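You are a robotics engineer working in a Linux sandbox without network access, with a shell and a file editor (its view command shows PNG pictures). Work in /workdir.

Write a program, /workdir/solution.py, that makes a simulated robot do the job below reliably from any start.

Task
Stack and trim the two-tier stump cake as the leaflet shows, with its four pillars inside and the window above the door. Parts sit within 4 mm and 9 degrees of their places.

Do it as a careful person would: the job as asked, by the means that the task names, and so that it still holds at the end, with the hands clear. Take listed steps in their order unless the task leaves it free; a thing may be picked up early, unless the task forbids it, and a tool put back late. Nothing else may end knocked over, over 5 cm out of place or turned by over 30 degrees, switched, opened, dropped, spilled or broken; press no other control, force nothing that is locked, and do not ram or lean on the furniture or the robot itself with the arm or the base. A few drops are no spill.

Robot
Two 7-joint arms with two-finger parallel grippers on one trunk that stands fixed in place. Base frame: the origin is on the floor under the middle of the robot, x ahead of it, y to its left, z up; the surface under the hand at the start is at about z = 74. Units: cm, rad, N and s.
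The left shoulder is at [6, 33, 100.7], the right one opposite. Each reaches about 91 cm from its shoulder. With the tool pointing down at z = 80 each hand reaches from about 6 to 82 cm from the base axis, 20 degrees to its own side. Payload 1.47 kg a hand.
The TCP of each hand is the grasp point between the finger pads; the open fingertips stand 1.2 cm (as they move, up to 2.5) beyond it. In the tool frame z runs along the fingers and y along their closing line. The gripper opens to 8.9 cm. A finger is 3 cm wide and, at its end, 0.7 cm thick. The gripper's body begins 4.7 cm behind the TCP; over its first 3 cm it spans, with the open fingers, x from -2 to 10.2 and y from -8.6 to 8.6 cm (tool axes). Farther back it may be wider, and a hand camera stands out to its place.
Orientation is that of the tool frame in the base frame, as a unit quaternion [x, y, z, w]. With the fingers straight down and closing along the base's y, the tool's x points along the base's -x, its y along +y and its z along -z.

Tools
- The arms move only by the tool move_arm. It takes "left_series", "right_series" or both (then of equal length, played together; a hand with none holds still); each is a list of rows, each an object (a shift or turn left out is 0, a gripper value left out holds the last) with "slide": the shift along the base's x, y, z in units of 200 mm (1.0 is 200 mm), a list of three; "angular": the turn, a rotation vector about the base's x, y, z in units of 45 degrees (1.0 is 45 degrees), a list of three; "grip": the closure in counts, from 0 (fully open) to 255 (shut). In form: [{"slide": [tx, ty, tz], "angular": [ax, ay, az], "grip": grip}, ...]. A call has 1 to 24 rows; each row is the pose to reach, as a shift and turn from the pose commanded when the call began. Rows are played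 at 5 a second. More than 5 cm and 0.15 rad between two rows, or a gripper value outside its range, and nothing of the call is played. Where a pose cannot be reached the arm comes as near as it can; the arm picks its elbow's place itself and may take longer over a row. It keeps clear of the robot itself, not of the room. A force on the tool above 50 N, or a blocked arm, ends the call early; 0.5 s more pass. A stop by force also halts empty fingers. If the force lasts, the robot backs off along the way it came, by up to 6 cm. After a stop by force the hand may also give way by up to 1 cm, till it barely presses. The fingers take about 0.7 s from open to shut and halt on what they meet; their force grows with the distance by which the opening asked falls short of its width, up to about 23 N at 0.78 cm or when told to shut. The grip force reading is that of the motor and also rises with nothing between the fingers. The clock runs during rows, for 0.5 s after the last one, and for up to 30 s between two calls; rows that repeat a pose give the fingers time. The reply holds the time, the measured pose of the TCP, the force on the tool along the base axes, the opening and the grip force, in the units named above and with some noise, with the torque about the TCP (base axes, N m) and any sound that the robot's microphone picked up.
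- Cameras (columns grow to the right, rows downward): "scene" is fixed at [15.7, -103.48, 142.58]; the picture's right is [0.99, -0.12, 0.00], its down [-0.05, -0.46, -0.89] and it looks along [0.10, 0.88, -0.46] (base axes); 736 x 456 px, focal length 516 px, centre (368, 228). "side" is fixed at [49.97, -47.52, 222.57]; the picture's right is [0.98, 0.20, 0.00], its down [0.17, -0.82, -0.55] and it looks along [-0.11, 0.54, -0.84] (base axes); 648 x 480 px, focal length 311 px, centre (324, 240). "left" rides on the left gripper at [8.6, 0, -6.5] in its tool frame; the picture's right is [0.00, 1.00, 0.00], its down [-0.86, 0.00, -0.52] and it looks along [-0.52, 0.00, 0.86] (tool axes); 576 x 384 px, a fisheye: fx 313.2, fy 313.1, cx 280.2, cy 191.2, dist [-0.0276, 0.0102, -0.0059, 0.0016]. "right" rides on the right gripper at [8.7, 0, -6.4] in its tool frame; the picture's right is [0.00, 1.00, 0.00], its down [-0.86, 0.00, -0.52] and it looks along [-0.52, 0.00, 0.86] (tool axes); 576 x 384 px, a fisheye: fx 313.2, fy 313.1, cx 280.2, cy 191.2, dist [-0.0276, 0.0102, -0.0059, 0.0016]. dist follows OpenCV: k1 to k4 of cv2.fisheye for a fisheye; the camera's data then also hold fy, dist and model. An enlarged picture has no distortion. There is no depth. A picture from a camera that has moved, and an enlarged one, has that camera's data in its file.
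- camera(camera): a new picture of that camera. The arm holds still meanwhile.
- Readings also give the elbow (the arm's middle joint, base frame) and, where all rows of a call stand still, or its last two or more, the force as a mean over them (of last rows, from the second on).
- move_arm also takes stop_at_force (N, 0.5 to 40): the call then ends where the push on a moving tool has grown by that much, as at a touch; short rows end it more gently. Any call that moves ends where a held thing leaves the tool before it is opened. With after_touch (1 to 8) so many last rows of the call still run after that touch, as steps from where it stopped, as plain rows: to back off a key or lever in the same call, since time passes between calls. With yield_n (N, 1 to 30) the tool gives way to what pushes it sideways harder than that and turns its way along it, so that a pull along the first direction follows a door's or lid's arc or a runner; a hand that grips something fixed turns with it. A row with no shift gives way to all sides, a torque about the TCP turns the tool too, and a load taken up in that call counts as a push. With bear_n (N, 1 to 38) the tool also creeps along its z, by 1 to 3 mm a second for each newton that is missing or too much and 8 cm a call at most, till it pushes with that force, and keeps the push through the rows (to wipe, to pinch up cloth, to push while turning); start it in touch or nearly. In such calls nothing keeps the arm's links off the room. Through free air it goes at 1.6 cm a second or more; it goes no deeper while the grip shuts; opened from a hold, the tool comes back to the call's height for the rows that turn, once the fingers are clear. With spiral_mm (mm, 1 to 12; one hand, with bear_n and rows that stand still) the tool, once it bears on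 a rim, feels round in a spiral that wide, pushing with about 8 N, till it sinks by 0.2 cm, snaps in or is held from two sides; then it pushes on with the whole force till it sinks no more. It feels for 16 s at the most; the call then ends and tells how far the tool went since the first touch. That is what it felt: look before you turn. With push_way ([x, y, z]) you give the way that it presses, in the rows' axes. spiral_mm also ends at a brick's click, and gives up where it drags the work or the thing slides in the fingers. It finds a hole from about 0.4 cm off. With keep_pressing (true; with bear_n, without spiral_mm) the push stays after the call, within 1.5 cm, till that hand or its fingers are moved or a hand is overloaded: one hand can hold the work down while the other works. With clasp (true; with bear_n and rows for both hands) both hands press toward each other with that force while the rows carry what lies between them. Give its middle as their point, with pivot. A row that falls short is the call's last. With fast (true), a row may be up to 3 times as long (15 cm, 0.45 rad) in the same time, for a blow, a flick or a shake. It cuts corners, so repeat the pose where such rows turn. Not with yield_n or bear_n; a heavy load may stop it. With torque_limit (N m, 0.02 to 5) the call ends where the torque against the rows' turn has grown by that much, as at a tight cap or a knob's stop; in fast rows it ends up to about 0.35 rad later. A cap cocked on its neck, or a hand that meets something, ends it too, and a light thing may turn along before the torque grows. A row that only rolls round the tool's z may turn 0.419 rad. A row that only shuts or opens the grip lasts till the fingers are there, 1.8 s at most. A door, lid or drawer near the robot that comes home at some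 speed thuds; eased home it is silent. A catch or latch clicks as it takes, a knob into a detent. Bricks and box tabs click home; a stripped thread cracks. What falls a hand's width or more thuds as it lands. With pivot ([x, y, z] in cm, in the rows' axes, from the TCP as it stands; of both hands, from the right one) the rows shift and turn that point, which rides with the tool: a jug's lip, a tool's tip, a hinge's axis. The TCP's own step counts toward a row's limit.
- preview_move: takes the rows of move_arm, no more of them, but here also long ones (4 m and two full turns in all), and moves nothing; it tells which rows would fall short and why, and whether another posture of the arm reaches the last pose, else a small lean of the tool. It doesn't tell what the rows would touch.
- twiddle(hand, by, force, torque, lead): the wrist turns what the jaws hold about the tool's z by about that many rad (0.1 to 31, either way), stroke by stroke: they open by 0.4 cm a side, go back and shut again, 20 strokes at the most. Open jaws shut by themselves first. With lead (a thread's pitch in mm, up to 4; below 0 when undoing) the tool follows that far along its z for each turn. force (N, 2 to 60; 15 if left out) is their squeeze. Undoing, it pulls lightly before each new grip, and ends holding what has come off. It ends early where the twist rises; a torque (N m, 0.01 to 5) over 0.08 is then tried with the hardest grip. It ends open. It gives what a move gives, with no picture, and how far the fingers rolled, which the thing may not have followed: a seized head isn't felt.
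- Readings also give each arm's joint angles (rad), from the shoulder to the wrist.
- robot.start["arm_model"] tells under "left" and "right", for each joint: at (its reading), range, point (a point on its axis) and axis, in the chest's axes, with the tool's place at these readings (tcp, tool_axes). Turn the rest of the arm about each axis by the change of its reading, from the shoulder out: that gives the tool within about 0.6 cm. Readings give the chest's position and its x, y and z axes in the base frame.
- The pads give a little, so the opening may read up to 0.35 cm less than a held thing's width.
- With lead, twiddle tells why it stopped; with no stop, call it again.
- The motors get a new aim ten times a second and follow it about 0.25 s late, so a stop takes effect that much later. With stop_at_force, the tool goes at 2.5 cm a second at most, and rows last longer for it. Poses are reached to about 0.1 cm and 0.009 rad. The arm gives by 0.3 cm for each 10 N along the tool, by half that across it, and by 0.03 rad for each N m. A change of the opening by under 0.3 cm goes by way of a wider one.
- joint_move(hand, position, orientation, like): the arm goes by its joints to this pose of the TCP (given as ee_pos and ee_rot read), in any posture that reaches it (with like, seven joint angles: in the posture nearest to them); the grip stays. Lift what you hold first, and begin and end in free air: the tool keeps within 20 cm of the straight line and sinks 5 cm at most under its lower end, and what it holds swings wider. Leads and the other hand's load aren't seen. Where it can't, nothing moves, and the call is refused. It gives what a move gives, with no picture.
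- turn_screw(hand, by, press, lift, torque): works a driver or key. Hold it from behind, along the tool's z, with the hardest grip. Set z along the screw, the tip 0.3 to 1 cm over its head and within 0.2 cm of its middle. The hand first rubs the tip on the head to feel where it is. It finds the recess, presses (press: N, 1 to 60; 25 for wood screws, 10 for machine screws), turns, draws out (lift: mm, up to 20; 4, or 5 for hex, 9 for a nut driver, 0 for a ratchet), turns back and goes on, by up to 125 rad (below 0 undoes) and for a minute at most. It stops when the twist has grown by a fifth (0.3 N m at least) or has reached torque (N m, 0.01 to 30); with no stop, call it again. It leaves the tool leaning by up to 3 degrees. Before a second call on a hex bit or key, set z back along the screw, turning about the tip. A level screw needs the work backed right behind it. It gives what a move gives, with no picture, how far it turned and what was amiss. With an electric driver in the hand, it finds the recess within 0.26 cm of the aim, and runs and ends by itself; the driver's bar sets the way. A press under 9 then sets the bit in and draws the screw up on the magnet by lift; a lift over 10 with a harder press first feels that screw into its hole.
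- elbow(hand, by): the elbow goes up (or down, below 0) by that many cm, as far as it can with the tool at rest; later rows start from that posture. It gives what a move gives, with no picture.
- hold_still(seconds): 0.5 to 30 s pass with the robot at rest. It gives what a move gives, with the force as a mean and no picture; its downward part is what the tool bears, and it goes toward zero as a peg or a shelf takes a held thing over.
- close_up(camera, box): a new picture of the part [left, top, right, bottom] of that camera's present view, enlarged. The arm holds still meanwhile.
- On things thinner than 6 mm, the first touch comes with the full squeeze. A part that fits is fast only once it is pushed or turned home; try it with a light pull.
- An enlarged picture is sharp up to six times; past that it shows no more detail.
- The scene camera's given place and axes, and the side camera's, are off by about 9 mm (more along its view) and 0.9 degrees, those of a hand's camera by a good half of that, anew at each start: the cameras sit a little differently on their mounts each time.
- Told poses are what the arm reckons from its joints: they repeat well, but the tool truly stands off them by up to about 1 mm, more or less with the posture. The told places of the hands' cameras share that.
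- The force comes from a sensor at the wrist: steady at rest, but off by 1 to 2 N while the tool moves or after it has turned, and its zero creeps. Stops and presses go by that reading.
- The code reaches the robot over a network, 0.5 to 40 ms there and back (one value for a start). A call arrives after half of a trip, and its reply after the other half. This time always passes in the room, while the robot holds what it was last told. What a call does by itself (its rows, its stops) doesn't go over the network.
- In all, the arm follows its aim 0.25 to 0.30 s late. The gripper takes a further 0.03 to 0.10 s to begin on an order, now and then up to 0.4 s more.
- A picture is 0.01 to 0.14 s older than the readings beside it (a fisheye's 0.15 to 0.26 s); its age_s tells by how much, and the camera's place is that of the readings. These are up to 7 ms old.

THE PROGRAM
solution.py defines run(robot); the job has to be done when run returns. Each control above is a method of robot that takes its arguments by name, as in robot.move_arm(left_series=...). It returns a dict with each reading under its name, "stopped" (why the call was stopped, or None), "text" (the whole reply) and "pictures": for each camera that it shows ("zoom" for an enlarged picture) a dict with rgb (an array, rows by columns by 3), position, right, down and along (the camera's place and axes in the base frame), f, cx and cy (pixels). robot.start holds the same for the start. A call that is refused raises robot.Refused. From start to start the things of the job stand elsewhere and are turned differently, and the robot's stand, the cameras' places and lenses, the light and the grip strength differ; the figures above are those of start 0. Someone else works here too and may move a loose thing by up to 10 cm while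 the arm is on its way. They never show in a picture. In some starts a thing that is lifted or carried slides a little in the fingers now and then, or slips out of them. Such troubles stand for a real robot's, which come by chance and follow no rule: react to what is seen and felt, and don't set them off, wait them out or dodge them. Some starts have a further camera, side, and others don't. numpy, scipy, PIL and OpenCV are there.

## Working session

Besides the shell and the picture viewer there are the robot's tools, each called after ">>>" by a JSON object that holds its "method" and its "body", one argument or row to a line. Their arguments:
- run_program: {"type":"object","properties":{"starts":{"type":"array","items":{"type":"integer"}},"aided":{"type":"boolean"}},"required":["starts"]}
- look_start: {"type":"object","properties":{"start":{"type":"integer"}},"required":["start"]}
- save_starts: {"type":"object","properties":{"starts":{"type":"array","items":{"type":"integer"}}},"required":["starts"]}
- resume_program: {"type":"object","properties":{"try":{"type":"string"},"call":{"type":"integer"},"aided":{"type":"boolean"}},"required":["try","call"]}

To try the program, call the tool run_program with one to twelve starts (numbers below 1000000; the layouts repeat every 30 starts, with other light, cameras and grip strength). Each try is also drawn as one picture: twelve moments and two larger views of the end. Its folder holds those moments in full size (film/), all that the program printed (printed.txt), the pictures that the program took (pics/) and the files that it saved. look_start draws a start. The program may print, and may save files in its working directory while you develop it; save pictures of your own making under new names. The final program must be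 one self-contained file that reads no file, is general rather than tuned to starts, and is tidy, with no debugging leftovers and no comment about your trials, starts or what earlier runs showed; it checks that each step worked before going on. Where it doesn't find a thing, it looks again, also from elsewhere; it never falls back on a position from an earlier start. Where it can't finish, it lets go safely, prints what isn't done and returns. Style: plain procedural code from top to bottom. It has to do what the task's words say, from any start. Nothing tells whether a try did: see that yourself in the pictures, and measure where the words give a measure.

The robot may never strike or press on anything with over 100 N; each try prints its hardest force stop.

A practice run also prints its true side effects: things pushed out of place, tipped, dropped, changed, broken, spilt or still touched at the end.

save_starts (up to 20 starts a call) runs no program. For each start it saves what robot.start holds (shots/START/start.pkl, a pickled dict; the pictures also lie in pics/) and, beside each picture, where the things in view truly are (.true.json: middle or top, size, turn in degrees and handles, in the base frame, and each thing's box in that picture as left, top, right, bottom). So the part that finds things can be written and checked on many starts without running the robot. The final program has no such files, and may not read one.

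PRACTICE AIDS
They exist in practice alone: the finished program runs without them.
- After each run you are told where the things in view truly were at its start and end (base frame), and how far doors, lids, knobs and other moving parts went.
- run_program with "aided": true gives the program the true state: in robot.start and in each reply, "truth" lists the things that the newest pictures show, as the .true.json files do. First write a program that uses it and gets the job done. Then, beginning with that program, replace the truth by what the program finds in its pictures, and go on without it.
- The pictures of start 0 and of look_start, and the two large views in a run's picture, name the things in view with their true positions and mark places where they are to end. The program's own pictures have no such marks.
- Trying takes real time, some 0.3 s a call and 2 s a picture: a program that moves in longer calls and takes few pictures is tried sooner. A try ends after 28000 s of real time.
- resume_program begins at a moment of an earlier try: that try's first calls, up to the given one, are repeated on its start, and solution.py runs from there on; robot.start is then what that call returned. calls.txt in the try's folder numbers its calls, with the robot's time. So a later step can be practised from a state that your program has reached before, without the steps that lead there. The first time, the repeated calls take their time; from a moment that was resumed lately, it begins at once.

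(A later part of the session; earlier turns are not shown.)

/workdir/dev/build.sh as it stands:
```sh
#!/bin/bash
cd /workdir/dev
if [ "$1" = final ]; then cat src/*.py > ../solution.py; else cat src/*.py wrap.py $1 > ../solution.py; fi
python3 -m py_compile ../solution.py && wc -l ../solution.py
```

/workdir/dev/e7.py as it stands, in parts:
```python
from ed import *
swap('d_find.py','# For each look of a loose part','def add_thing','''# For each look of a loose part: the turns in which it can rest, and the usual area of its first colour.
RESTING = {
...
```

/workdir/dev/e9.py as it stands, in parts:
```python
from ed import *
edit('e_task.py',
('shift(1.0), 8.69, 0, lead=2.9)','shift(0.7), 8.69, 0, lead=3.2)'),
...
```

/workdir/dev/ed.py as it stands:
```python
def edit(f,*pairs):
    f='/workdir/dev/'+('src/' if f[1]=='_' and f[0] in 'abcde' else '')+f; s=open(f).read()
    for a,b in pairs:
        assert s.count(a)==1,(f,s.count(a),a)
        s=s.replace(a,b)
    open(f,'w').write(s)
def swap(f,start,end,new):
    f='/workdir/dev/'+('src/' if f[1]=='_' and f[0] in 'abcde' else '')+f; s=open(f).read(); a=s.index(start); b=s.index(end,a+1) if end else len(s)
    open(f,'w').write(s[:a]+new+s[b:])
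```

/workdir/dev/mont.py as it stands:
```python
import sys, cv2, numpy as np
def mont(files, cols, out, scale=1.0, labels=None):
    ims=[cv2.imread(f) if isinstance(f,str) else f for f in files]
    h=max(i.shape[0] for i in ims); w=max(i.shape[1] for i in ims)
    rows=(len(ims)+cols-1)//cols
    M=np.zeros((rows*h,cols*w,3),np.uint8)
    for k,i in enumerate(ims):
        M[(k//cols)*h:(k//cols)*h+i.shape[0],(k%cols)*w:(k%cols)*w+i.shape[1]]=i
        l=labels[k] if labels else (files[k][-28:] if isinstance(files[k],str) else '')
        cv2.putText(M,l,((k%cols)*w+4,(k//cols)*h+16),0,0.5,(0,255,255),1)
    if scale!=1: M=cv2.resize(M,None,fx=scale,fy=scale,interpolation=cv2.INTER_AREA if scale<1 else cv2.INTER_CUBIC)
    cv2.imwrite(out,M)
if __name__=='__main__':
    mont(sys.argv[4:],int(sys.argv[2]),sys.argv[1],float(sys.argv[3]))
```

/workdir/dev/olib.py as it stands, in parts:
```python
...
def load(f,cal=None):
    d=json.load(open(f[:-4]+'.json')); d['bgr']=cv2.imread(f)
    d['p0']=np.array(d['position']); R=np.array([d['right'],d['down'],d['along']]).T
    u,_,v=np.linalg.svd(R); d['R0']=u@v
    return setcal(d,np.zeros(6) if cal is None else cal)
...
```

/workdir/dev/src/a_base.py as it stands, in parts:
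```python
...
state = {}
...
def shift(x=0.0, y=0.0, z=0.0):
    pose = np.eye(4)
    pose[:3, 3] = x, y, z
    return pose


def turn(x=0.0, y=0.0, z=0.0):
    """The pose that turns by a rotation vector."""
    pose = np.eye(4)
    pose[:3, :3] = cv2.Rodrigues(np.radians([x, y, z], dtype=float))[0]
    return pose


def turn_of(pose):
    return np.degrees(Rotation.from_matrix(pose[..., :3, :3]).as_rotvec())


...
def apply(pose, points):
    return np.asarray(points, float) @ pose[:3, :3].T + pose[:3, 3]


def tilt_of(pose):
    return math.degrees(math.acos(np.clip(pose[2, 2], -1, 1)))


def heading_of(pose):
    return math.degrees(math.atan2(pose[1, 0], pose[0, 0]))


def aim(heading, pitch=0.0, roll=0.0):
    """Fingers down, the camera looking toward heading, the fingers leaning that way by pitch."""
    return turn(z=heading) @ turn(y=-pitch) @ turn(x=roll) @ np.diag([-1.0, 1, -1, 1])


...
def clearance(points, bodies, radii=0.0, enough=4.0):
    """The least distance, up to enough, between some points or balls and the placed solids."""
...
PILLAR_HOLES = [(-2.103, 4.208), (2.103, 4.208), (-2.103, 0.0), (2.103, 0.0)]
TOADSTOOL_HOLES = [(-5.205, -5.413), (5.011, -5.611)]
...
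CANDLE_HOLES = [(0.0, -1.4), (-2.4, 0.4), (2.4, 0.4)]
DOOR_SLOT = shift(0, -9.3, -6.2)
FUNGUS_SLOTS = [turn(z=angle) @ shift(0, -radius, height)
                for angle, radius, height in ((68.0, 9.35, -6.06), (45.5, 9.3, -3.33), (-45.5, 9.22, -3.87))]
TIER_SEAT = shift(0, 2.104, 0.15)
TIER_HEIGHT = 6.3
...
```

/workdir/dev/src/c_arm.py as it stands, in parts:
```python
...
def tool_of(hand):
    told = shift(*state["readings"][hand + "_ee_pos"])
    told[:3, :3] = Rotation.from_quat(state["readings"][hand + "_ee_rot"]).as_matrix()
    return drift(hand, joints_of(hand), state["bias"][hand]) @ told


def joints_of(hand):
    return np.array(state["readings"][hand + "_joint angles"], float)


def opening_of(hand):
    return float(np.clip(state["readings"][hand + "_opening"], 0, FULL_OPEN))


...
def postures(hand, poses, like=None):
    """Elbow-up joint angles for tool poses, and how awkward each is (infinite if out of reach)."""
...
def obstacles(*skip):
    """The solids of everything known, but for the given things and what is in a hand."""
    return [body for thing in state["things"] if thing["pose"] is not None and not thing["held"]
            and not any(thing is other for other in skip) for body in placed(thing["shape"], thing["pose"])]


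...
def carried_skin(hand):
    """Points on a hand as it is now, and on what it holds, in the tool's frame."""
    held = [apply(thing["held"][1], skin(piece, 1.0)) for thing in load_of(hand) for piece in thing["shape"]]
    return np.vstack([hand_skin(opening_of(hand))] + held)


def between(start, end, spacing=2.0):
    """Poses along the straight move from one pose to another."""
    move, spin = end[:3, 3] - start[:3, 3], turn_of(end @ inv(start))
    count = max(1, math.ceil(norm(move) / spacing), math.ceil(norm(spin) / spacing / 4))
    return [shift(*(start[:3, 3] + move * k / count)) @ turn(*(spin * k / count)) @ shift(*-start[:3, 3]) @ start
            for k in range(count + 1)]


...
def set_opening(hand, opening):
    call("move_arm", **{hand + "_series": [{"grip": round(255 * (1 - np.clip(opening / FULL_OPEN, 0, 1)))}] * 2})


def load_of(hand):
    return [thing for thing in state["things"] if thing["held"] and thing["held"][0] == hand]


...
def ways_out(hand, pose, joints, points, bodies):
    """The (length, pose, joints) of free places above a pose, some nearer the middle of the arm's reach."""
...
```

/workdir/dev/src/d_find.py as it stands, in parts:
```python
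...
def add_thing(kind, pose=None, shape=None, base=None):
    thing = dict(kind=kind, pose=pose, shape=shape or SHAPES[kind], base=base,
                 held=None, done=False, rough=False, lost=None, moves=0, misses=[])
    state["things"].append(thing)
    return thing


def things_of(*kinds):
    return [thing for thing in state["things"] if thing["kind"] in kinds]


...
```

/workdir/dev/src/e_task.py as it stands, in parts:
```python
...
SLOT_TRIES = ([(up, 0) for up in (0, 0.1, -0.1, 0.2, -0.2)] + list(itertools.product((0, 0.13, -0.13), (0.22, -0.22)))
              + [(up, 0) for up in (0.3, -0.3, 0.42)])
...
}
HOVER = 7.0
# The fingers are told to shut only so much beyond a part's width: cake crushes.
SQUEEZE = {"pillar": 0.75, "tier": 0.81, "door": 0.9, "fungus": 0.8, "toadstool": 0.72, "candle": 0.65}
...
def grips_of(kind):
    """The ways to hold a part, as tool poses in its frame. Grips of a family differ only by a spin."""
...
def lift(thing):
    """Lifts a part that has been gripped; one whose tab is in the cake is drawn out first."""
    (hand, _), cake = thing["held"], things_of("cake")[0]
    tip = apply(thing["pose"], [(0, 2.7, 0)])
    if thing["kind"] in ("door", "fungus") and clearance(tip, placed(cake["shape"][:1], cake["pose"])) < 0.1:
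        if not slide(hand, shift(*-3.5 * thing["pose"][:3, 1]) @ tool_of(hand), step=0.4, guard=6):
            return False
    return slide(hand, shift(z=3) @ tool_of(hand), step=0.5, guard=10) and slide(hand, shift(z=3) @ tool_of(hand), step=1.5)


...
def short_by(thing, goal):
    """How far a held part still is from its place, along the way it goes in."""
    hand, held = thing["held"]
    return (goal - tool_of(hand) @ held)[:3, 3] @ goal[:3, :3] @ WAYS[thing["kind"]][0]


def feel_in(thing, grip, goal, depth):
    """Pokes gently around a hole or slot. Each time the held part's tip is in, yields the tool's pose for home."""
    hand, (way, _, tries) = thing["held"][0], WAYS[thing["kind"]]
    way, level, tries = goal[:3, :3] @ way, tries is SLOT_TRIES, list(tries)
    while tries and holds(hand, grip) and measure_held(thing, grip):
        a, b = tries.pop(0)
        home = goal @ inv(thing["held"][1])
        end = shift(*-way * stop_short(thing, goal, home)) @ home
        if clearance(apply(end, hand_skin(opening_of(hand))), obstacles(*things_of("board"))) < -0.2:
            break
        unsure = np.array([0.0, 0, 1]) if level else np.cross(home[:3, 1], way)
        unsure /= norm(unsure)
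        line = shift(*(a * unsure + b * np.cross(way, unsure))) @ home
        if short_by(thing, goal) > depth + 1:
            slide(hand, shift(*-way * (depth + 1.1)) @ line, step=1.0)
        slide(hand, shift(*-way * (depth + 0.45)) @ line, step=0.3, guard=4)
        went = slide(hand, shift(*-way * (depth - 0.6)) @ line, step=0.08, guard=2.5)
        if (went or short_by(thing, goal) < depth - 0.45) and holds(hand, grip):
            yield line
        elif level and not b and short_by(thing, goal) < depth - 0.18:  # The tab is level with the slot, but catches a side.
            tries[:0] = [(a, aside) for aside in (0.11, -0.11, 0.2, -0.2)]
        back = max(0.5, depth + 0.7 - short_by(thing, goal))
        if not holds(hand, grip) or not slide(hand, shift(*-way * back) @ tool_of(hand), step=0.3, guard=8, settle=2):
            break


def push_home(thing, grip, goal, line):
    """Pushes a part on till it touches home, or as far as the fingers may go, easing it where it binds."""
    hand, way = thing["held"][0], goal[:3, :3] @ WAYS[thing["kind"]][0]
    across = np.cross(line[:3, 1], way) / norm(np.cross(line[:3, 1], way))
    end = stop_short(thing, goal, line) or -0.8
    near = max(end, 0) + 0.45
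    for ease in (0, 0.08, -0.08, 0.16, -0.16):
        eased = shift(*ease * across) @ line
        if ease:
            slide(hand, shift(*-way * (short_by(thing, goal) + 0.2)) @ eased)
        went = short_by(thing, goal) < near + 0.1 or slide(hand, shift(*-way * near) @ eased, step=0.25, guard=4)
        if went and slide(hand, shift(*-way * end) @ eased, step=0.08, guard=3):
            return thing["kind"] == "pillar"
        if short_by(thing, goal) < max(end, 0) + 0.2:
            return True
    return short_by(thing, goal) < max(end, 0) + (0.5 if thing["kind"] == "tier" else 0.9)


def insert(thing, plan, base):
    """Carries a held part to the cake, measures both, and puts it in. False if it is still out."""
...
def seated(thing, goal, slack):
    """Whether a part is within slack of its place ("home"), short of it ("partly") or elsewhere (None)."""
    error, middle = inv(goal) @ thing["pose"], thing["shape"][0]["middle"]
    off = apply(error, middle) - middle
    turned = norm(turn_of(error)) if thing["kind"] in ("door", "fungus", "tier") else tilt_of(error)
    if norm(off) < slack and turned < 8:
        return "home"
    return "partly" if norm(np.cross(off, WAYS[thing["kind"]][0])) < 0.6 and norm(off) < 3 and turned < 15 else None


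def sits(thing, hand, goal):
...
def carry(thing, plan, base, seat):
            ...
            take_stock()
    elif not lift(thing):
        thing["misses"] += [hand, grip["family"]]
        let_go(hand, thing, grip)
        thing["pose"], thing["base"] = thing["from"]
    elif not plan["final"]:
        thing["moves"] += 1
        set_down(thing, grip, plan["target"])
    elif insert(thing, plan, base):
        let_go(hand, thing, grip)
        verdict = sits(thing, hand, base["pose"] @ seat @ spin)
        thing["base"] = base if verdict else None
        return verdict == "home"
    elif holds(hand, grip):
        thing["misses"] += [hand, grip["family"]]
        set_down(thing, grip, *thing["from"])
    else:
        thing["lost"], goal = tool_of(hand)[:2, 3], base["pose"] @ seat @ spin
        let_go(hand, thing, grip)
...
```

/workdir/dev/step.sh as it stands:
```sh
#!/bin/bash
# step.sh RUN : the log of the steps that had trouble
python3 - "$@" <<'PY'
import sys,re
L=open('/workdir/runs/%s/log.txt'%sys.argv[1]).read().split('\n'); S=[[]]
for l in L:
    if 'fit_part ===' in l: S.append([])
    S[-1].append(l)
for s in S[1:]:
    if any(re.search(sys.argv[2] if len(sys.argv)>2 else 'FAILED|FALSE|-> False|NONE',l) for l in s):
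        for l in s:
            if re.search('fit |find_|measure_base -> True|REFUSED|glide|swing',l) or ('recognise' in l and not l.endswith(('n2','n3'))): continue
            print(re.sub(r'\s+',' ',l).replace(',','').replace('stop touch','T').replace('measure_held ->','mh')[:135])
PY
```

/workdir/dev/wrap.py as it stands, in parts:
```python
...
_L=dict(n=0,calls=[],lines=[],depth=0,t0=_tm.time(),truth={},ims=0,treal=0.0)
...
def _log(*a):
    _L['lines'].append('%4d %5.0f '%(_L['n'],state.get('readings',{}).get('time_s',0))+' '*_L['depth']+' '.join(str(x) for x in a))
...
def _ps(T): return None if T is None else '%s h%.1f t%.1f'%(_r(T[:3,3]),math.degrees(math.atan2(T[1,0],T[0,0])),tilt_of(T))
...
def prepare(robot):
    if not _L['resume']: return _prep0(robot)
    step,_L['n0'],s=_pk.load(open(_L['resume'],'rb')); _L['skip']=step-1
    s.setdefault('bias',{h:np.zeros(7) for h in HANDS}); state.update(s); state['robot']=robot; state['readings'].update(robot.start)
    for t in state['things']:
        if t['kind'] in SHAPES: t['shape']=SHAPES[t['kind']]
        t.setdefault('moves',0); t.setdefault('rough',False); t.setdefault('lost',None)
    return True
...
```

```bash
cd /workdir/dev; tail -3 ../runs/028_start93/printed.txt | cut -c1-200; tail -2 ../runs/028_start93/calls.txt | cut -c1-200; ./step.sh 028_start93 | cut -c1-130 | grep -v " T 4 \| T 2.5 \| T 3 \|mh True" | sed -n '48,70p'; for s in 75 91 73 74; do echo "=== $s"; ./step.sh 028_start$s 'FAILED|FALSE|-> False|NONE|thud' | cut -c1-130 | grep -v " T 4 \| T 2.5 \| T 3 \|mh True\|feel_in -> in\|push_home -> True\|upturned.* 0.[012]" | head -34; done
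```

```text
The cake is stacked and trimmed.
calls 707 sim 1268 real 1097 robot 859 flags 11 ['SOUND heard: thud', 'glide -> FALSE', 'free_move -> FAILED left to [50.5, -9.86, 98.48] h180.0 t175', 'measure_base -> False ERR [-0.17, 0.05, 0.05] y
706 1266.3 s joint_move
707 1268.2 s move_arm
 559 992 plan_for -> NONE
 559 992 push_clear [60.7 5.31 74.68] h-170.7 t73.5
 567 1033 push_clear -> [64.21 5.34 74.67] h-170.7 t73.5
 572 1038 recognise -> toadstool [61.8 4.67 74.74] h-155.7 t73.2 0.90 n2
 572 1038 plan_for -> left fam384 c6.3 final False w2.5 pick [62.16 4.83 77.06] h24.3 t179.8 put [73.01 18.54 77.09] h85.7 t165.7
 580 1053 grasp -> True open 1.56 gf 16.3 at [61.81 4.66 74.74] h-155.4 t73.2 ERR [-0.19 -0.08 0.01] yaw -155/114 tilt 73/73
 582 1056 set_down [73.55 18.14 74.85] h-132.5 t73.0
 594 1075 recognise -> toadstool [73.85 18.14 74.76] h-92.9 t73.2 0.90 n2
 594 1075 plan_for -> left fam0 c3.4 final True w4.4 pick [74.02 21.35 77.16] h-92.9 t144.8 put [45.75 -15.69 88.06] h-149.9 t142.
 602 1092 grasp -> True open 3.00 gf 13.8 at [73.88 18.19 74.76] h-93.0 t73.2 ERR [-0.08 -0.03 0.03] yaw -93/176 tilt 73/73
 613 1110 feel_in -> in at [0.03 -0.01 1.6 -0.3 -0.1 -0.4]
 615 1114 push_home -> True end [0.04 0.0 -0.16 0.2 0.1 0.1]
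 618 1118 sits -> home [0.08 0.01 -0.0 0.1 0.6 0.1] ERR [-0.09 -0.04 0.11] yaw -150/120 tilt 1/0
=== 75
 203 317 fit_part === door
 213 332 recognise -> door [36.53 37.77 77.48] h-50.4 t0.4 0.90 n2
 213 332 plan_for -> right fam0 c3.7 final True w5.0 pick [34.84 36.36 78.36] h-140.5 t165.1 put [34.86 4.57 78.84] h-175.0 t165.0
 226 354 grasp -> True open 3.36 gf 16.0 at [36.52 37.77 77.5] h-50.5 t0.5 ERR [0.02 0.07 -0.0] yaw -51/-51 tilt 1/0
 232 365 SOUND heard: thud
 233 366 stop stopped in row 1 (right hand): the held thing left the tool; the commanded pose is now the None [30.94 4.18 91.5] F 
 233 366 free_move -> FAILED right to [30.95 4.15 79.52] h-175.3 t164.8 from [30.94 4.18 91.5] h-175.2 t165.1
 233 366 insert -> FALSE
 235 369 take_stock 
 261 400 recognise -> toadstool [68.03 40.38 74.72] h70.9 t74.8 0.43 n3
 261 400 recognise -> toadstool [27.93 26.32 74.89] h-58.8 t72.9 0.46 n3
 273 438 recognise -> door [32.56 4.45 76.68] h-84.2 t1.5 0.75 n2
 273 438 plan_for -> right fam0 c3.1 final True w5.0 pick [30.37 4.25 77.56] h-173.9 t165.3 put [34.9 4.54 78.87] h-174.9 t165.0
 281 453 grasp -> True open 3.36 gf 16.6 at [32.58 4.45 76.69] h-85.2 t1.2 ERR [0.08 0.05 -0.01] yaw -85/-85 tilt 1/0
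 298 479 sits -> home [-0.0 -0.03 0.04 -0.1 -0.0 0.3] ERR [-0.07 0.07 0.15] yaw -85/-85 tilt 0/0
 400 653 fit_part === toadstool
 412 669 recognise -> toadstool [28.02 26.38 74.76] h-58.1 t73.1 0.78 n2
 412 669 plan_for -> right fam144 c4.7 final True w4.4 pick [26.33 28.28 77.23] h-65.2 t162.3 put [38.87 9.73 87.34] h-160.0 t118.
 421 688 free_move -> FAILED right to [24.22 28.63 83.9] h-65.2 t162.3 from [24.12 28.66 84.78] h-65.3 t162.4
 421 688 grasp -> False open 6.00 gf 0.0 at [28.02 26.38 74.76] h-58.1 t73.1 ERR [0.06 0.03 0.02] yaw -58/-149 tilt 73/73
 434 708 recognise -> toadstool [68.01 40.21 74.74] h71.8 t73.4 0.88 n2
 434 708 plan_for -> left fam0 c3.5 final True w4.4 pick [67.01 37.15 77.13] h71.8 t144.6 put [39.35 9.52 87.99] h-144.9 t142.0
 442 724 grasp -> True open 3.00 gf 13.0 at [68.04 40.14 74.75] h71.8 t73.5 ERR [0.06 0.11 0.01] yaw 72/-18 tilt 73/73
 459 753 sits -> home [-0.0 0.04 0.02 0.1 -1.0 0.2] ERR [0.01 -0.0 0.06] yaw -145/124 tilt 1/0
=== 91
 335 544 fit_part === fungus
 346 558 recognise -> fungus [28.0 -41.06 74.42] h-78.0 t0.9 0.94 n2
 346 558 plan_for -> right fam17 c5.2 final False w5.7 pick [26.82 -41.31 76.76] h-18.2 t159.5 put [31.96 -50.42 76.83] h60.0 t160
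 354 571 grasp -> True open 4.24 gf 12.9 at [27.93 -40.99 74.44] h-77.9 t1.0 ERR [-0.09 -0.02 -0.11] yaw -78/-78 tilt 1/0
 356 574 set_down [31.94 -49.18 74.51] h0.0 t0.0
 369 594 recognise -> fungus [31.98 -49.18 74.48] h-0.3 t1.4 0.95 n2
 369 594 plan_for -> right fam0 c2.7 final True w6.0 pick [32.01 -51.07 76.45] h-90.4 t175.1 put [38.95 3.1 82.32] h132.5 t176.0
 376 606 grasp -> True open 4.48 gf 12.4 at [32.01 -49.11 74.49] h-0.1 t1.5 ERR [0.11 0.06 -0.06] yaw -0/0 tilt 1/0
 380 616 stop stopped in row 9 (right hand): the held thing left the tool; the commanded pose is now the None [44.93 -14.36 96.21]
 380 616 SOUND heard: thud
 380 616 free_move -> FAILED right to [42.66 -7.76 98.51] h120.0 t175.0 from [44.93 -14.36 96.21] h92.2 t176.7
 383 620 measure_base -> False ERR [-0.06 -0.06 -0.01] yaw -92/-92 tilt 0/0
 383 620 insert -> FALSE
 385 624 take_stock 
 413 658 recognise -> toadstool [45.16 37.26 74.98] h-148.8 t76.5 0.45 n3
 422 681 recognise -> fungus [45.36 -22.75 75.06] h162.3 t12.1 0.96 n2
 422 681 plan_for -> right fam87 c8.7 final False w6.0 pick [46.17 -21.55 77.04] h-107.0 t167.9 put [53.94 -24.45 76.61] h90.0 t18
 431 699 grasp -> True open 4.48 gf 13.2 at [45.4 -22.73 75.07] h162.3 t12.1 ERR [0.07 -0.02 -0.09] yaw 162/162 tilt 12/12
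 433 702 set_down [53.94 -23.18 74.51] h0.0 t0.0
 446 725 recognise -> fungus [53.98 -23.17 74.5] h0.6 t0.7 0.98 n2
 446 725 plan_for -> right fam0 c1.9 final True w6.0 pick [54.02 -25.02 76.51] h-89.5 t176.1 put [38.95 3.1 82.32] h132.5 t176.0
 454 739 grasp -> True open 4.48 gf 12.9 at [54.02 -23.14 74.52] h0.5 t0.6 ERR [0.13 0.04 -0.03] yaw 0/0 tilt 1/0
 471 770 sits -> home [-0.06 -0.09 -0.02 2.5 0.0 0.7] ERR [-0.03 -0.05 0.06] yaw -137/-137 tilt 2/3
=== 73
 211 334 fit_part === door
 220 347 recognise -> door [40.03 31.55 76.65] h-155.8 t0.5 0.91 n2
 220 347 plan_for -> left fam0 c3.5 final True w5.0 pick [39.13 33.56 77.53] h114.3 t165.2 put [42.23 -3.9 78.83] h-178.2 t165.0
 229 365 grasp -> True open 3.33 gf 16.3 at [40.1 31.52 76.67] h-155.6 t0.6 ERR [0.0 0.02 -0.03] yaw -156/-155 tilt 1/0
 231 368 insert -> FALSE
 233 371 take_stock 
 270 438 recognise -> door [40.02 31.58 76.7] h-157.2 t0.5 0.90 n2
 270 438 plan_for -> left fam0 c3.2 final True w5.0 pick [39.16 33.61 77.58] h112.6 t165.2 put [42.23 -3.9 78.83] h-178.2 t165.0
 279 456 grasp -> True open 3.27 gf 16.4 at [40.06 31.6 76.69] h-156.6 t0.6 ERR [-0.04 0.1 -0.01] yaw -157/-157 tilt 1/0
 298 491 sits -> home [-0.02 0.13 -0.11 -1.1 0.2 -0.3] ERR [0.02 0.17 -0.02] yaw -88/-89 tilt 1/0
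=== 74
 212 332 fit_part === door
 223 348 recognise -> door [57.02 22.93 77.08] h87.2 t16.6 0.83 n2
 223 348 plan_for -> left fam3 c6.3 final True w4.4 pick [58.97 22.57 77.98] h-1.2 t162.9 put [51.31 5.0 78.81] h179.8 t170.0
 230 358 grasp -> False open 4.40 gf 0.1 at [57.0 22.93 77.08] h87.0 t16.4 ERR [0.0 0.06 -0.01] yaw 87/87 tilt 16/16
 235 364 recognise -> door [57.02 22.93 77.1] h87.1 t16.3 0.94 n2
 235 364 plan_for -> right fam12 c4.6 final False w5.0 pick [56.82 22.49 78.68] h-9.7 t151.7 put [45.65 -3.95 78.36] h-90.0 t160.0
 248 388 grasp -> True open 3.35 gf 21.1 at [57.06 22.94 77.11] h87.4 t16.2 ERR [0.07 0.07 0.02] yaw 87/87 tilt 16/16
 250 390 set_down [45.65 -4.02 76.72] h-0.0 t0.0
 263 413 recognise -> door [45.54 -3.91 76.69] h0.2 t0.8 0.84 n2
 263 413 plan_for -> right fam0 c2.7 final True w5.0 pick [45.56 -6.1 77.58] h-89.9 t165.5 put [51.13 5.0 78.88] h179.8 t165.0
 271 427 grasp -> True open 3.35 gf 21.5 at [45.56 -3.89 76.71] h-0.0 t0.9 ERR [0.06 0.11 0.01] yaw -0/0 tilt 1/0
 288 459 sits -> home [-0.05 -0.15 0.13 0.7 0.0 -0.1] ERR [-0.27 0.08 0.25] yaw -90/-90 tilt 1/0
```

```bash
cd /workdir/dev; cat > fin.py <<'E'
# fin.py GLOB : last true pose seen of each seated part, against its nominal place on the true cake
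from dl import *
MID={'door':('door',(0,0,-.1)),'fungus':('fungus',(0,-.125,.15)),'toadstool':('toadstool',(0,0,.92)),'pillar':('pillar',(0,0,4.575)),'tier':('small',(0,0,2.65)),'candle':('candle',(0,0,3.75))}
seats=[("pillar",shift(x,y,-9.0)) for x,y in PILLAR_HOLES]+[("tier",TIER_SEAT),("door",DOOR_SLOT@shift(z=-.1))]+[("fungus",s) for s in FUNGUS_SLOTS]+[("toadstool",shift(x,y)) for x,y in TOADSTOOL_HOLES]+[("candle",TIER_SEAT@shift(x,y,TIER_HEIGHT-2)) for x,y in CANDLE_HOLES]
R={}
for run in sorted(sum((glob.glob('/workdir/runs/%s*'%g) for g in sys.argv[1:]),[])):
    calls,_=pickle.load(open(run+'/calls.pkl','rb')); last={}; cake=None
    for c,kw,r in calls:
        if isinstance(r,tuple) or c not in('camera','close_up'): continue
        T=r['truth']; T=T['things'] if isinstance(T,dict) else T
        for t in T:
            if 'large' in t['name']: cake=shift(*t['centre'])@shift(z=5.1)@turn(z=t['yaw'])
        for k,(kind,s) in enumerate(seats if cake is not None else ()):
            P=cake@s; m=apply(P,MID[kind][1])
            for t in T:
                if MID[kind][0] in t['name'] and 'board' not in t['name'] and norm(m-t['centre'])<1.5:
                    last[k]=np.r_[(t['centre']-m)@P[:3,:3],(t['yaw']-heading_of(P)+180)%360-180 if kind in('tier','door','fungus') else 0,min(t['tilt'],180-t['tilt'])]
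    for k,v in last.items():
        R.setdefault(k,[]).append(v)
        if norm(v[:3])>.27 or abs(v[3])>3 or v[4]>4: print(os.path.basename(run),k,seats[k][0],v)
    if len(last)<14: print(os.path.basename(run),'only',len(last))
for k,v in sorted(R.items()): v=np.array(v); print(k,seats[k][0],len(v),v.mean(0).round(2),v.std(0).round(2),'max',norm(v[:,:3],axis=1).max().round(2))
E
OMP_NUM_THREADS=1 python3 fin.py 022_ 028_
```

```text
022_start65 8 fungus [ 0.204 -0.201 -0.08   0.5    3.   ]
022_start67 5 door [-0.1 -0.4  0.   0.   0. ]
022_start69 only 4
028_start99 5 door [ 0.197 -0.232  0.     0.     0.   ]
0 pillar 24 [ 0.01 -0.1   0.03  0.    0.  ] [0.07 0.05 0.   0.   0.  ] max 0.21
1 pillar 24 [ 0.02 -0.08  0.03  0.    0.  ] [0.04 0.05 0.   0.   0.  ] max 0.19
2 pillar 24 [ 0.02 -0.09  0.03  0.    0.  ] [0.05 0.05 0.   0.   0.  ] max 0.19
3 pillar 24 [ 0.02 -0.09  0.03  0.    0.  ] [0.05 0.05 0.   0.   0.  ] max 0.18
4 tier 23 [ 0.02 -0.05  0.    0.04  0.  ] [0.06 0.06 0.   0.69 0.  ] max 0.21
5 door 23 [-0.02 -0.04  0.   -0.13  0.  ] [0.09 0.09 0.   0.61 0.  ] max 0.41
6 fungus 23 [-0.06 -0.03 -0.09 -0.39  3.  ] [0.08 0.05 0.   0.49 0.  ] max 0.22
7 fungus 23 [-0.05 -0.09 -0.02 -0.54  3.  ] [0.08 0.05 0.   0.2  0.  ] max 0.24
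8 fungus 23 [ 0.06 -0.16 -0.08  0.46  3.  ] [0.08 0.03 0.   0.2  0.  ] max 0.3
9 toadstool 23 [-0.   -0.11 -0.02  0.    0.  ] [0.07 0.06 0.   0.   0.  ] max 0.26
10 toadstool 23 [ 0.02 -0.11 -0.02  0.    0.  ] [0.06 0.06 0.   0.   0.  ] max 0.22
11 candle 23 [ 0.02 -0.06  0.    0.    0.  ] [0.07 0.08 0.   0.   0.  ] max 0.23
12 candle 23 [ 0.   -0.04  0.    0.    0.  ] [0.07 0.1  0.   0.   0.  ] max 0.27
13 candle 23 [-0.   -0.04  0.    0.    0.  ] [0.06 0.07 0.   0.   0.  ] max 0.24
```

```bash
cd /workdir/dev; for r in 022_start67 028_start99; do awk '/fit_part === door/{p=1} /fit_part === fungus/{p=0} p' ../runs/$r/log.txt | grep -v "fit \(me\|gr\)" | cut -c1-140; done; python3 - <<'E'
import glob,re,numpy as np,collections
S=collections.defaultdict(list)
for f in sorted(glob.glob('/workdir/runs/02[0128]_*/log.txt')):
    L=open(f).read().split('\n'); kind=None; e=None
    for l in L:
        if 'fit_part ===' in l: kind=l.split()[-1]
        if 'push_home -> True' in l: e=eval(l[l.find('['):])
        if 'sits ->' in l and kind in('door','fungus') and e:
            s=eval(l[l.find('['):l.find(']')+1]); S[kind].append((e[1],s[1],s[2]))
for k,v in S.items():
    v=np.array(v); print(k,len(v),v.mean(0).round(2),v.std(0).round(2)); print(np.sort(v[:,0])[:14])
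E
```

```text
 198   311 fit_part === door
 208   327    recognise -> door [56.45, 48.41, 76.68] h-68.5 t0.8 0.83 n2
 208   327  plan_for -> left fam2 c6.4 final True w5.0 pick [54.57, 47.66, 77.5] h-158.6 t170.7 put [40.39, 3.65, 78.83] h179.6 t170.0
 217   346  grasp -> True open 3.37 gf 16.5 at [56.51, 48.45, 76.69] h-68.6 t1.1 ERR [0.11, -0.05, -0.01] yaw -69/-69 tilt 1/0
 222   356   measure_base -> True ERR [-0.13, -0.0, 0.04] yaw -90/-90 tilt 0/0
 226   362   measure_held -> True ERR [0.02, -0.03, 0.05] yaw -91/-90 tilt 0/1
 229   367   feel_in -> in at [0.03, -2.2, -0.0, 0.2, -0.2, -0.3]
 231   371    stop touch 3 [40.09, 3.68, 78.7] F [-0.1, -0.1, 0.3]
 231   371   push_home -> True end [0.01, -0.17, 0.01, -0.2, 0.2, 0.2]
 234   374   fit sits+ [-0.3, -0.0, 0.07, -0.2, 0.0, 0.4] sup 1.00
 238   379   fit sits+ [-0.25, -0.01, 0.02, -0.3, 0.8, 0.5] sup 0.95
 238   379  sits -> home [0.01, -0.25, 0.01, -0.8, -0.3, 0.5] ERR [0.02, -0.06, 0.15] yaw -90/-90 tilt 1/0
 204   322 fit_part === door
 215   337    recognise -> door [39.72, 15.93, 76.78] h-175.5 t0.0 0.95 n2
 215   337  plan_for -> right fam2 c3.0 final True w5.0 pick [39.56, 17.95, 77.58] h94.5 t170.0 put [47.65, 11.08, 78.85] h174.2 t170.0
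 228   362  grasp -> True open 3.18 gf 15.8 at [39.74, 15.92, 76.8] h-175.5 t0.3 ERR [0.04, 0.02, 0.1] yaw -175/-176 tilt 0/0
 233   370   measure_base -> True ERR [-0.08, 0.07, 0.08] yaw -96/-96 tilt 0/0
 236   374   measure_held -> True ERR [0.0, 0.1, 0.21] yaw -96/-96 tilt 0/0
 238   377   stop touch 4 [43.96, 11.43, 78.8] F [-0.2, 0.0, -0.3]
 239   378   stop touch 2.5 [43.97, 11.42, 78.84] F [-0.8, -0.1, 0.0]
 241   379   measure_held -> True ERR [-0.03, 0.1, 0.26] yaw -96/-96 tilt 0/0
 244   383   stop touch 2.5 [44.64, 11.45, 78.89] F [0.1, 0.0, 0.2]
 246   385   measure_held -> True ERR [-0.06, 0.13, 0.23] yaw -96/-96 tilt 0/0
 248   388   stop touch 2.5 [44.68, 11.27, 78.85] F [0.1, -0.6, 2.6]
 250   389   measure_held -> True ERR [-0.02, 0.18, 0.19] yaw -95/-96 tilt 0/0
 252   394   stop touch 2.5 [45.34, 11.18, 78.94] F [1.4, 0.6, -2.9]
 252   394   feel_in -> in at [0.07, -2.25, 0.08, -0.2, -0.1, 0.3]
 253   396    stop touch 4 [46.18, 11.16, 78.98] F [1.6, -0.1, -3.7]
 255   398    stop touch 4 [46.89, 11.03, 78.95] F [1.6, -0.4, -3.2]
 257   400    stop touch 4 [46.63, 11.2, 79.04] F [1.1, -0.4, -3.6]
 260   405    stop touch 3 [47.52, 11.01, 78.98] F [-0.4, 0.0, -0.3]
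 260   405   push_home -> True end [0.03, -0.06, 0.11, -0.3, -0.3, -0.1]
 263   408   fit sits+ [0.16, -0.08, -0.34, -0.0, 1.0, -0.1] sup 1.00
 267   412   fit sits+ [-0.07, -0.04, -0.08, 1.0, 0.4, 0.9] sup 0.84
 267   412   fit sits+ [0.21, -0.01, -0.04, 2.5, 8.6, 0.8] sup 0.61
 267   412   fit sits+ [-0.28, 0.03, 0.07, 0.1, 4.0, -0.3] sup 0.55
 267   412  sits -> home [0.04, -0.07, -0.08, -0.5, 0.9, 0.9] ERR [-0.01, 0.17, 0.09] yaw -95/-96 tilt 1/0
door 44 [ 0.05 -0.04 -0.01] [0.12 0.15 0.1 ]
[-0.45 -0.25 -0.18 -0.17 -0.06 -0.03 -0.03 -0.03  0.01  0.01  0.01  0.02
  0.03  0.05]
fungus 127 [ 0.06 -0.02 -0.05] [0.11 0.08 0.04]
[-0.47 -0.14 -0.13 -0.13 -0.13 -0.12 -0.12 -0.11 -0.1  -0.1  -0.09 -0.09
 -0.08 -0.07]
```

```bash
cd /workdir/dev; python3 - <<'E'
import glob,re,numpy as np,collections
S=collections.defaultdict(list)
for f in sorted(glob.glob('/workdir/runs/02[28]_*/log.txt')):
    L=open(f).read().split('\n'); kind=None; e=None
    for l in L:
        if 'fit_part ===' in l: kind=l.split()[-1]
        if 'push_home -> True' in l and kind not in('door','fungus'): S[kind].append(eval(l[l.find('['):])[2])
for k,v in S.items():
    v=np.array(v); print(k,len(v),v.mean(0).round(2),v.std(0).round(2),np.sort(v)[-10:])
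E
grep -B3 -A1 "free_move -> FAILED" ../runs/028_start109/log.txt | cut -c1-150 | head -8; ls ../runs/028_start109/state_*|tail -3
cat > t47.py <<'E'
from dl import *
run,n=sys.argv[1],int(sys.argv[2])
f=max(g for g in glob.glob('/workdir/runs/%s/state_*.pkl'%run) if int(g[-8:-4])<n)
step,n0,s=pickle.load(open(f,'rb')); state.update(s)
calls,_=pickle.load(open('/workdir/runs/%s/calls.pkl'%run,'rb'))
for c in calls[n0:n]:
    if not isinstance(c[2],tuple): state['readings'].update(c[2])
th=[t for t in things_of('candle') if not t['done']][0]
g=grips_of('candle')[0]; th['held']=('left',inv(g['tool']))
goal=shift(*eval(sys.argv[3]))@aim(float(sys.argv[4])-180)
hand='left'; print(tool_of(hand)[:3,3],heading_of(tool_of(hand)),joints_of(hand)); j,c=postures(hand,[goal]); print(j,c)
points=carried_skin(hand); bodies=obstacles()
for p,jj in((tool_of(hand),joints_of(hand)),(goal,j[0])):
    print([(round(l,1),q[:3,3].round(1),round(clearance(apply(q,points),bodies),1)) for l,q,_ in ways_out(hand,p,jj,points,bodies)])
print([ (z,postures(hand,[shift(z=z)@goal],j[0])[1]) for z in(3,4,5,6,8)])
print([round(clearance(apply(p,points),bodies),1) for p in between(tool_of(hand),goal,1.0)])
E
n=$(grep -m1 "free_move -> FAILED" ../runs/028_start109/log.txt | awk '{print $1}'); python3 t47.py 028_start109 $n "(64.4,3.39,100.08)" 122.3; python3 t47.py 022_start79 741 "(64.6,3.63,100.06)" -41.2
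```

```text
pillar 96 1.86 0.08 [1.93 1.94 1.94 1.95 1.95 1.97 1.97 2.12 2.16 2.21]
tier 23 0.11 0.05 [0.13 0.13 0.14 0.14 0.15 0.15 0.16 0.16 0.16 0.19]
toadstool 46 -0.04 0.07 [0.01 0.01 0.01 0.03 0.04 0.05 0.05 0.06 0.08 0.1 ]
candle 69 -0.16 0.04 [-0.13 -0.13 -0.12 -0.11 -0.1  -0.1  -0.1  -0.09 -0.09  0.03]
 487   825  grasp -> True open 0.88 gf 22.3 at [68.91, 30.19, 74.47] h-86.3 t0.3 ERR [-0.0, 0.0, 0.02] yaw -86/-86 tilt 0/0
 492   833    fit measure_base+ [0.07, -0.06, -0.0, -0.0, 0.0, -0.3] sup 1.00
 492   833   measure_base -> True ERR [-0.15, -0.05, 0.09] yaw -88/-88 tilt 0/0
 492   833   free_move -> FAILED left to [64.4, 3.39, 100.08] h122.3 t179.3 from [64.48, 3.47, 103.91] h179.8 t157.7
 494   835    fit measure_base+ [-0.04, 0.01, 0.01, 0.0, -0.0, -0.0] sup 0.98
 494   835   measure_base -> True ERR [-0.13, -0.01, 0.1] yaw -88/-88 tilt 0/0
 494   835   free_move -> FAILED left to [64.41, 3.43, 100.09] h122.3 t179.3 from [64.47, 3.35, 103.93] h-180.0 t158.3
 494   835  insert -> FALSE
../runs/028_start109/state_0421.pkl
../runs/028_start109/state_0450.pkl
../runs/028_start109/state_0477.pkl
[ 64.478   3.47  103.91 ] 179.8385047121542 [ 0.298  0.368  0.284  1.489 -0.363  0.991 -2.445]
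[[ 0.469  0.715 -0.     0.925  0.     1.502  2.604]] [1.28]
[(0, array([ 64.5,   3.5, 103.9]), 4.0), (np.float64(6.0), array([ 64.5,   3.5, 109.9]), 4.0), (np.float64(12.0), array([ 64.5,   3.5, 115.9]), 4.0), (np.float64(10.6), array([ 58.2,   6.6, 111.9]), 4.0), (np.float64(23.6), array([ 52. ,   9.8, 122.9]), 4.0)]
[(0, array([ 64.4,   3.4, 100.1]), np.float64(1.7))]
[(3, array([2.051])), (4, array([2.455])), (5, array([inf])), (6, array([inf])), (8, array([inf]))]
[4.0, 4.0, 4.0, np.float64(3.3), np.float64(3.0), np.float64(2.9), np.float64(2.7), np.float64(2.5), np.float64(2.9), np.float64(2.7), np.float64(2.0), np.float64(1.9), np.float64(1.8), np.float64(1.8), np.float64(1.7), np.float64(1.7), np.float64(1.7)]
[ 60.357  11.14  109.249] -59.69667506231793 [ 0.171  0.215  0.173  1.485  0.14   1.248 -0.738]
[[ 0.464  0.72   0.     0.917  0.     1.505 -0.254]] [1.317]
[(0, array([ 60.4,  11.1, 109.2]), 4.0), (np.float64(6.0), array([ 60.4,  11.1, 115.2]), 4.0), (np.float64(12.0), array([ 60.4,  11.1, 121.2]), 4.0), (np.float64(10.5), array([ 54. ,  13.7, 117.2]), 4.0), (np.float64(23.4), array([ 47.7,  16.2, 128.2]), 4.0)]
[(0, array([ 64.6,   3.6, 100.1]), np.float64(1.3))]
[(3, array([2.108])), (4, array([2.532])), (5, array([inf])), (6, array([inf])), (8, array([inf]))]
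[4.0, 4.0, 4.0, np.float64(2.8), np.float64(2.0), np.float64(1.2), np.float64(0.7), np.float64(0.3), np.float64(0.2), np.float64(0.2), np.float64(0.6), np.float64(1.1), np.float64(1.2), np.float64(1.3)]
```

```bash
cd /workdir/dev; python3 - <<'E'
from ed import *
edit('e_task.py',
('''HOVER = 7.0
''','''TABBED = ("door", "fungus")
HOVER = 7.0
'''),
('''tries is SLOT_TRIES, list(tries)''','''thing["kind"] in TABBED, list(tries)'''),
('''    if thing["kind"] in ("door", "fungus") and clearance(tip''','''    if thing["kind"] in TABBED and clearance(tip'''),
('''    near = max(end, 0) + 0.45
''','''    near, least = max(end, 0) + 0.45, np.inf
'''),
('''        if short_by(thing, goal) < max(end, 0) + 0.2:
            return True
    return short_by(thing, goal) < max(end, 0) + (0.5 if thing["kind"] == "tier" else 0.9)
''','''        left = short_by(thing, goal) - max(end, 0)
        if left < 0.2 and (thing["kind"] not in TABBED or left < 0.03 or abs(left - least) < 0.07):  # A tab may only rub.
            return True
        least = min(least, left)
    return left < (0.5 if thing["kind"] == "tier" else 0.9)
'''),
('''    """Whether a part is within slack of its place ("home"), short of it ("partly") or elsewhere (None)."""
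    error, middle = inv(goal) @ thing["pose"], thing["shape"][0]["middle"]
    off = apply(error, middle) - middle
    turned = norm(turn_of(error)) if thing["kind"] in ("door", "fungus", "tier") else tilt_of(error)
    if norm(off) < slack and turned < 8:
''','''    """Whether a part is within slack of its place ("home"), short of it ("partly") or elsewhere (None).

    Pushing it home again makes that surer, so the pictures are then given more slack.
    """
    error, middle = inv(goal) @ thing["pose"], thing["shape"][0]["middle"]
    off, slack = apply(error, middle) - middle, slack + 0.04 * max(0, thing["pushes"] - 1)
    turned = norm(turn_of(error)) if thing["kind"] in TABBED + ("tier",) else tilt_of(error)
    if norm(off) < slack and turned < 8 and (thing["kind"] not in TABBED or off[1] > 0.1 - slack):
'''),
('''    elif insert(thing, plan, base):
''','''    elif insert(thing, plan, base):
        thing["pushes"] += 1
'''))
edit('d_find.py',('moves=0, misses=[]','moves=0, pushes=0, misses=[]'))
E
sed -i "s/t.setdefault('moves',0);/t.setdefault('moves',0); t.setdefault('pushes',0);/" wrap.py; sed -n '/^def push_home/,/^def insert/p' src/e_task.py; grep -n "fit_part === door" ../runs/022_start6[47]/log.txt ../runs/022_start79/log.txt; cat x_mix.py; cat x_tier.py | head -30
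```

```text
def push_home(thing, grip, goal, line):
    """Pushes a part on till it touches home, or as far as the fingers may go, easing it where it binds."""
    hand, way = thing["held"][0], goal[:3, :3] @ WAYS[thing["kind"]][0]
    across = np.cross(line[:3, 1], way) / norm(np.cross(line[:3, 1], way))
    end = stop_short(thing, goal, line) or -0.8
    near, least = max(end, 0) + 0.45, np.inf
    for ease in (0, 0.08, -0.08, 0.16, -0.16):
        eased = shift(*ease * across) @ line
        if ease:
            slide(hand, shift(*-way * (short_by(thing, goal) + 0.2)) @ eased)
        went = short_by(thing, goal) < near + 0.1 or slide(hand, shift(*-way * near) @ eased, step=0.25, guard=4)
        if went and slide(hand, shift(*-way * end) @ eased, step=0.08, guard=3):
            return thing["kind"] == "pillar"
        left = short_by(thing, goal) - max(end, 0)
        if left < 0.2 and (thing["kind"] not in TABBED or left < 0.03 or abs(left - least) < 0.07):  # A tab may only rub.
            return True
        least = min(least, left)
    return left < (0.5 if thing["kind"] == "tier" else 0.9)


def insert(thing, plan, base):
../runs/022_start64/log.txt:95: 201   320 fit_part === door
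../runs/022_start67/log.txt:93: 198   311 fit_part === door
../runs/022_start79/log.txt:93: 205   329 fit_part === door
_play0=play
_DROP=set()
def play(hand,rows,**o):
    if _sys._getframe(1).f_code.co_name=='glide' and load_of(hand) and _L['step'] in _DROP:
        t=load_of(hand)[0]; k=t['kind']; _DROP.discard(_L['step'])
        n=int(_L['rng'].integers(1,min(len(rows),14)+1))
        _play0(hand,rows[:n]); w=opening_of(hand)
        set_opening(hand,min(8.88,w+1.0))
        if k=='tier': slide(hand,tool_of(hand)@shift(1.5))
        set_opening(hand,max(0.2,w-0.6))
        _log('INJECTED drop',k,_ps(tool_of(hand)@t['held'][1])); return False
    return _play0(hand,rows,**o)
_fp1=fit_part
def fit_part(kind,base,seat):
    if 'rng' not in _L: _L['rng']=np.random.default_rng(int(abs(state['robot'].start['left_ee_pos'][0])*100+state['first']['left']['rgb'].mean()*1000))
    r=_L['rng']; u=r.random()
    if u<0.3: _DROP.add(_L['step']+1)
    elif u<0.42:
        t=things_of(r.choice(['cake','tier' if kind=='tier' else 'rack']) if kind in('pillar','candle','tier') else 'cake')[0]
        a=r.uniform(0,6.28); d=r.uniform(3,8); move_thing(t,shift(d*math.cos(a),d*math.sin(a))@t['pose']@turn(z=r.uniform(-8,8))); _log('INJECTED move',t['kind'],_ps(t['pose']))
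    if not _fp1(kind,base,seat):
        if kind in('pillar','tier'): return False
        t=max((t for t in things_of(kind) if not t['done']),key=lambda t:(t['pose'] is None,len(t['misses']))); t['done']=True; print('SKIPPED',kind)
        if t['pose'] is None: t['pose']=shift(z=-100)
    return True
def _tt(h):
    r=call('camera',camera=h); T=r['truth']; T=T['things'] if isinstance(T,dict) else T
    t=[t for t in T if 'small' in t['name']]
    return t[0] if t else None
def _run0(robot):
    prepare(robot)
    cake,tier=things_of('cake')[0],things_of('tier')[0]
    locate(tier); h='right'; R=lambda: state['readings']
    for heading,side,yaw in [(330,0,0),(300,0,0),(270,0,0),(240,0,0),(270,.2,0),(270,-.2,0),(240,.2,2),(240,-.2,2),(300,.3,-2),(300,-.3,-2),(330,.1,3),(330,-.1,-3)]:
        G=shift(z=2.8)@aim(heading)@shift(z=-fingertip(8.34)); grip=grips_of('tier')[0]
        if not travel(h,tier['pose']@G@shift(3.9,0,-7)): print(heading,'no travel'); continue
        pic=zoom(h,corners_of(tier['shape'],tier['pose'],1.0))
        tier['pose'],sup=best_fit([pic],tier['shape'],tier['pose'],(0.3,0.3,0.03,0.5,0.5,2),neighbours(tier),upright_axes(tier,tier['pose']),[])
        C=tier['pose']@turn(z=yaw)@G@shift(y=side); t0=_tt(h)
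        slide(h,C@shift(3.9),step=0.7,guard=4)
        ok=straddle(h,grip)
        t=_tt(h); at=(inv(C)@tool_of(h))[0,3]
        set_opening(h,7.88); o,g=opening_of(h),R()[h+'_grip_force']; set_opening(h,8.88)
        slide(h,tool_of(h)@shift(2.9),step=0.7); slide(h,C@shift(3.9,0,-7),step=1.5,settle=2); t2=_tt(h)
        print(heading,side,yaw,'at %.1f'%at,ok,'before',_r(apply(inv(C),t0['centre'])[:2]),'in',_r(apply(inv(C),t['centre'])[:2]),'out',_r(apply(inv(C),t2['centre'])[:2]),'yaw %.0f'%heading_of(tier['pose']),t0['yaw'],t['yaw'],t2['yaw'],'open %.2f gf %.1f'%(o,g))
        tier['pose']=shift(t2['centre'][0]-tier['pose'][0,3],t2['centre'][1]-tier['pose'][1,3])@tier['pose']@turn(z=t2['yaw']-heading_of(tier['pose']))
        things_of('ring')[0]['pose']=shift(*tier['pose'][:2,3],state['table'])
```

```bash
cd /workdir/dev; cat > x_mix2.py <<'E'
_play0=play
_CNT={}
def play(hand,rows,**o):
    f1,f2=_sys._getframe(1).f_code.co_name,_sys._getframe(2).f_code.co_name
    if (f1=='glide' or f2=='free_move') and load_of(hand) and load_of(hand)[0]['kind'] in TABBED and state['readings'][hand+'_grip_force']>4 and _CNT.get(_L['step'],0)<1:
        if 'rng' not in _L: _L['rng']=np.random.default_rng(int(abs(state['robot'].start['left_ee_pos'][0])*100+state['first']['left']['rgb'].mean()*1000))
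        t=load_of(hand)[0]; near=norm(tool_of(hand)[:2,3]-things_of('cake')[0]['pose'][:2,3])<20
        n=int(_L['rng'].geometric(0.07 if near else 0.02))
        if n<=len(rows):
            _CNT[_L['step']]=1
            _play0(hand,rows[:n]); w=opening_of(hand)
            set_opening(hand,min(8.88,w+1.0)); set_opening(hand,max(0.2,w-0.6))
            _log('INJECTED drop',t['kind'],_ps(tool_of(hand)@t['held'][1])); return False
    return _play0(hand,rows,**o)
_fp1=fit_part
def fit_part(kind,base,seat):
    if kind=='candle': return True
    if not _fp1(kind,base,seat):
        if kind in('pillar','tier'): return False
        t=max((t for t in things_of(kind) if not t['done']),key=lambda t:(t['pose'] is None,len(t['misses']))); t['done']=True; print('SKIPPED',kind)
        if t['pose'] is None: t['pose']=shift(z=-100)
    return True
E
./build.sh x_mix2.py
```

```text
1958 ../solution.py
```

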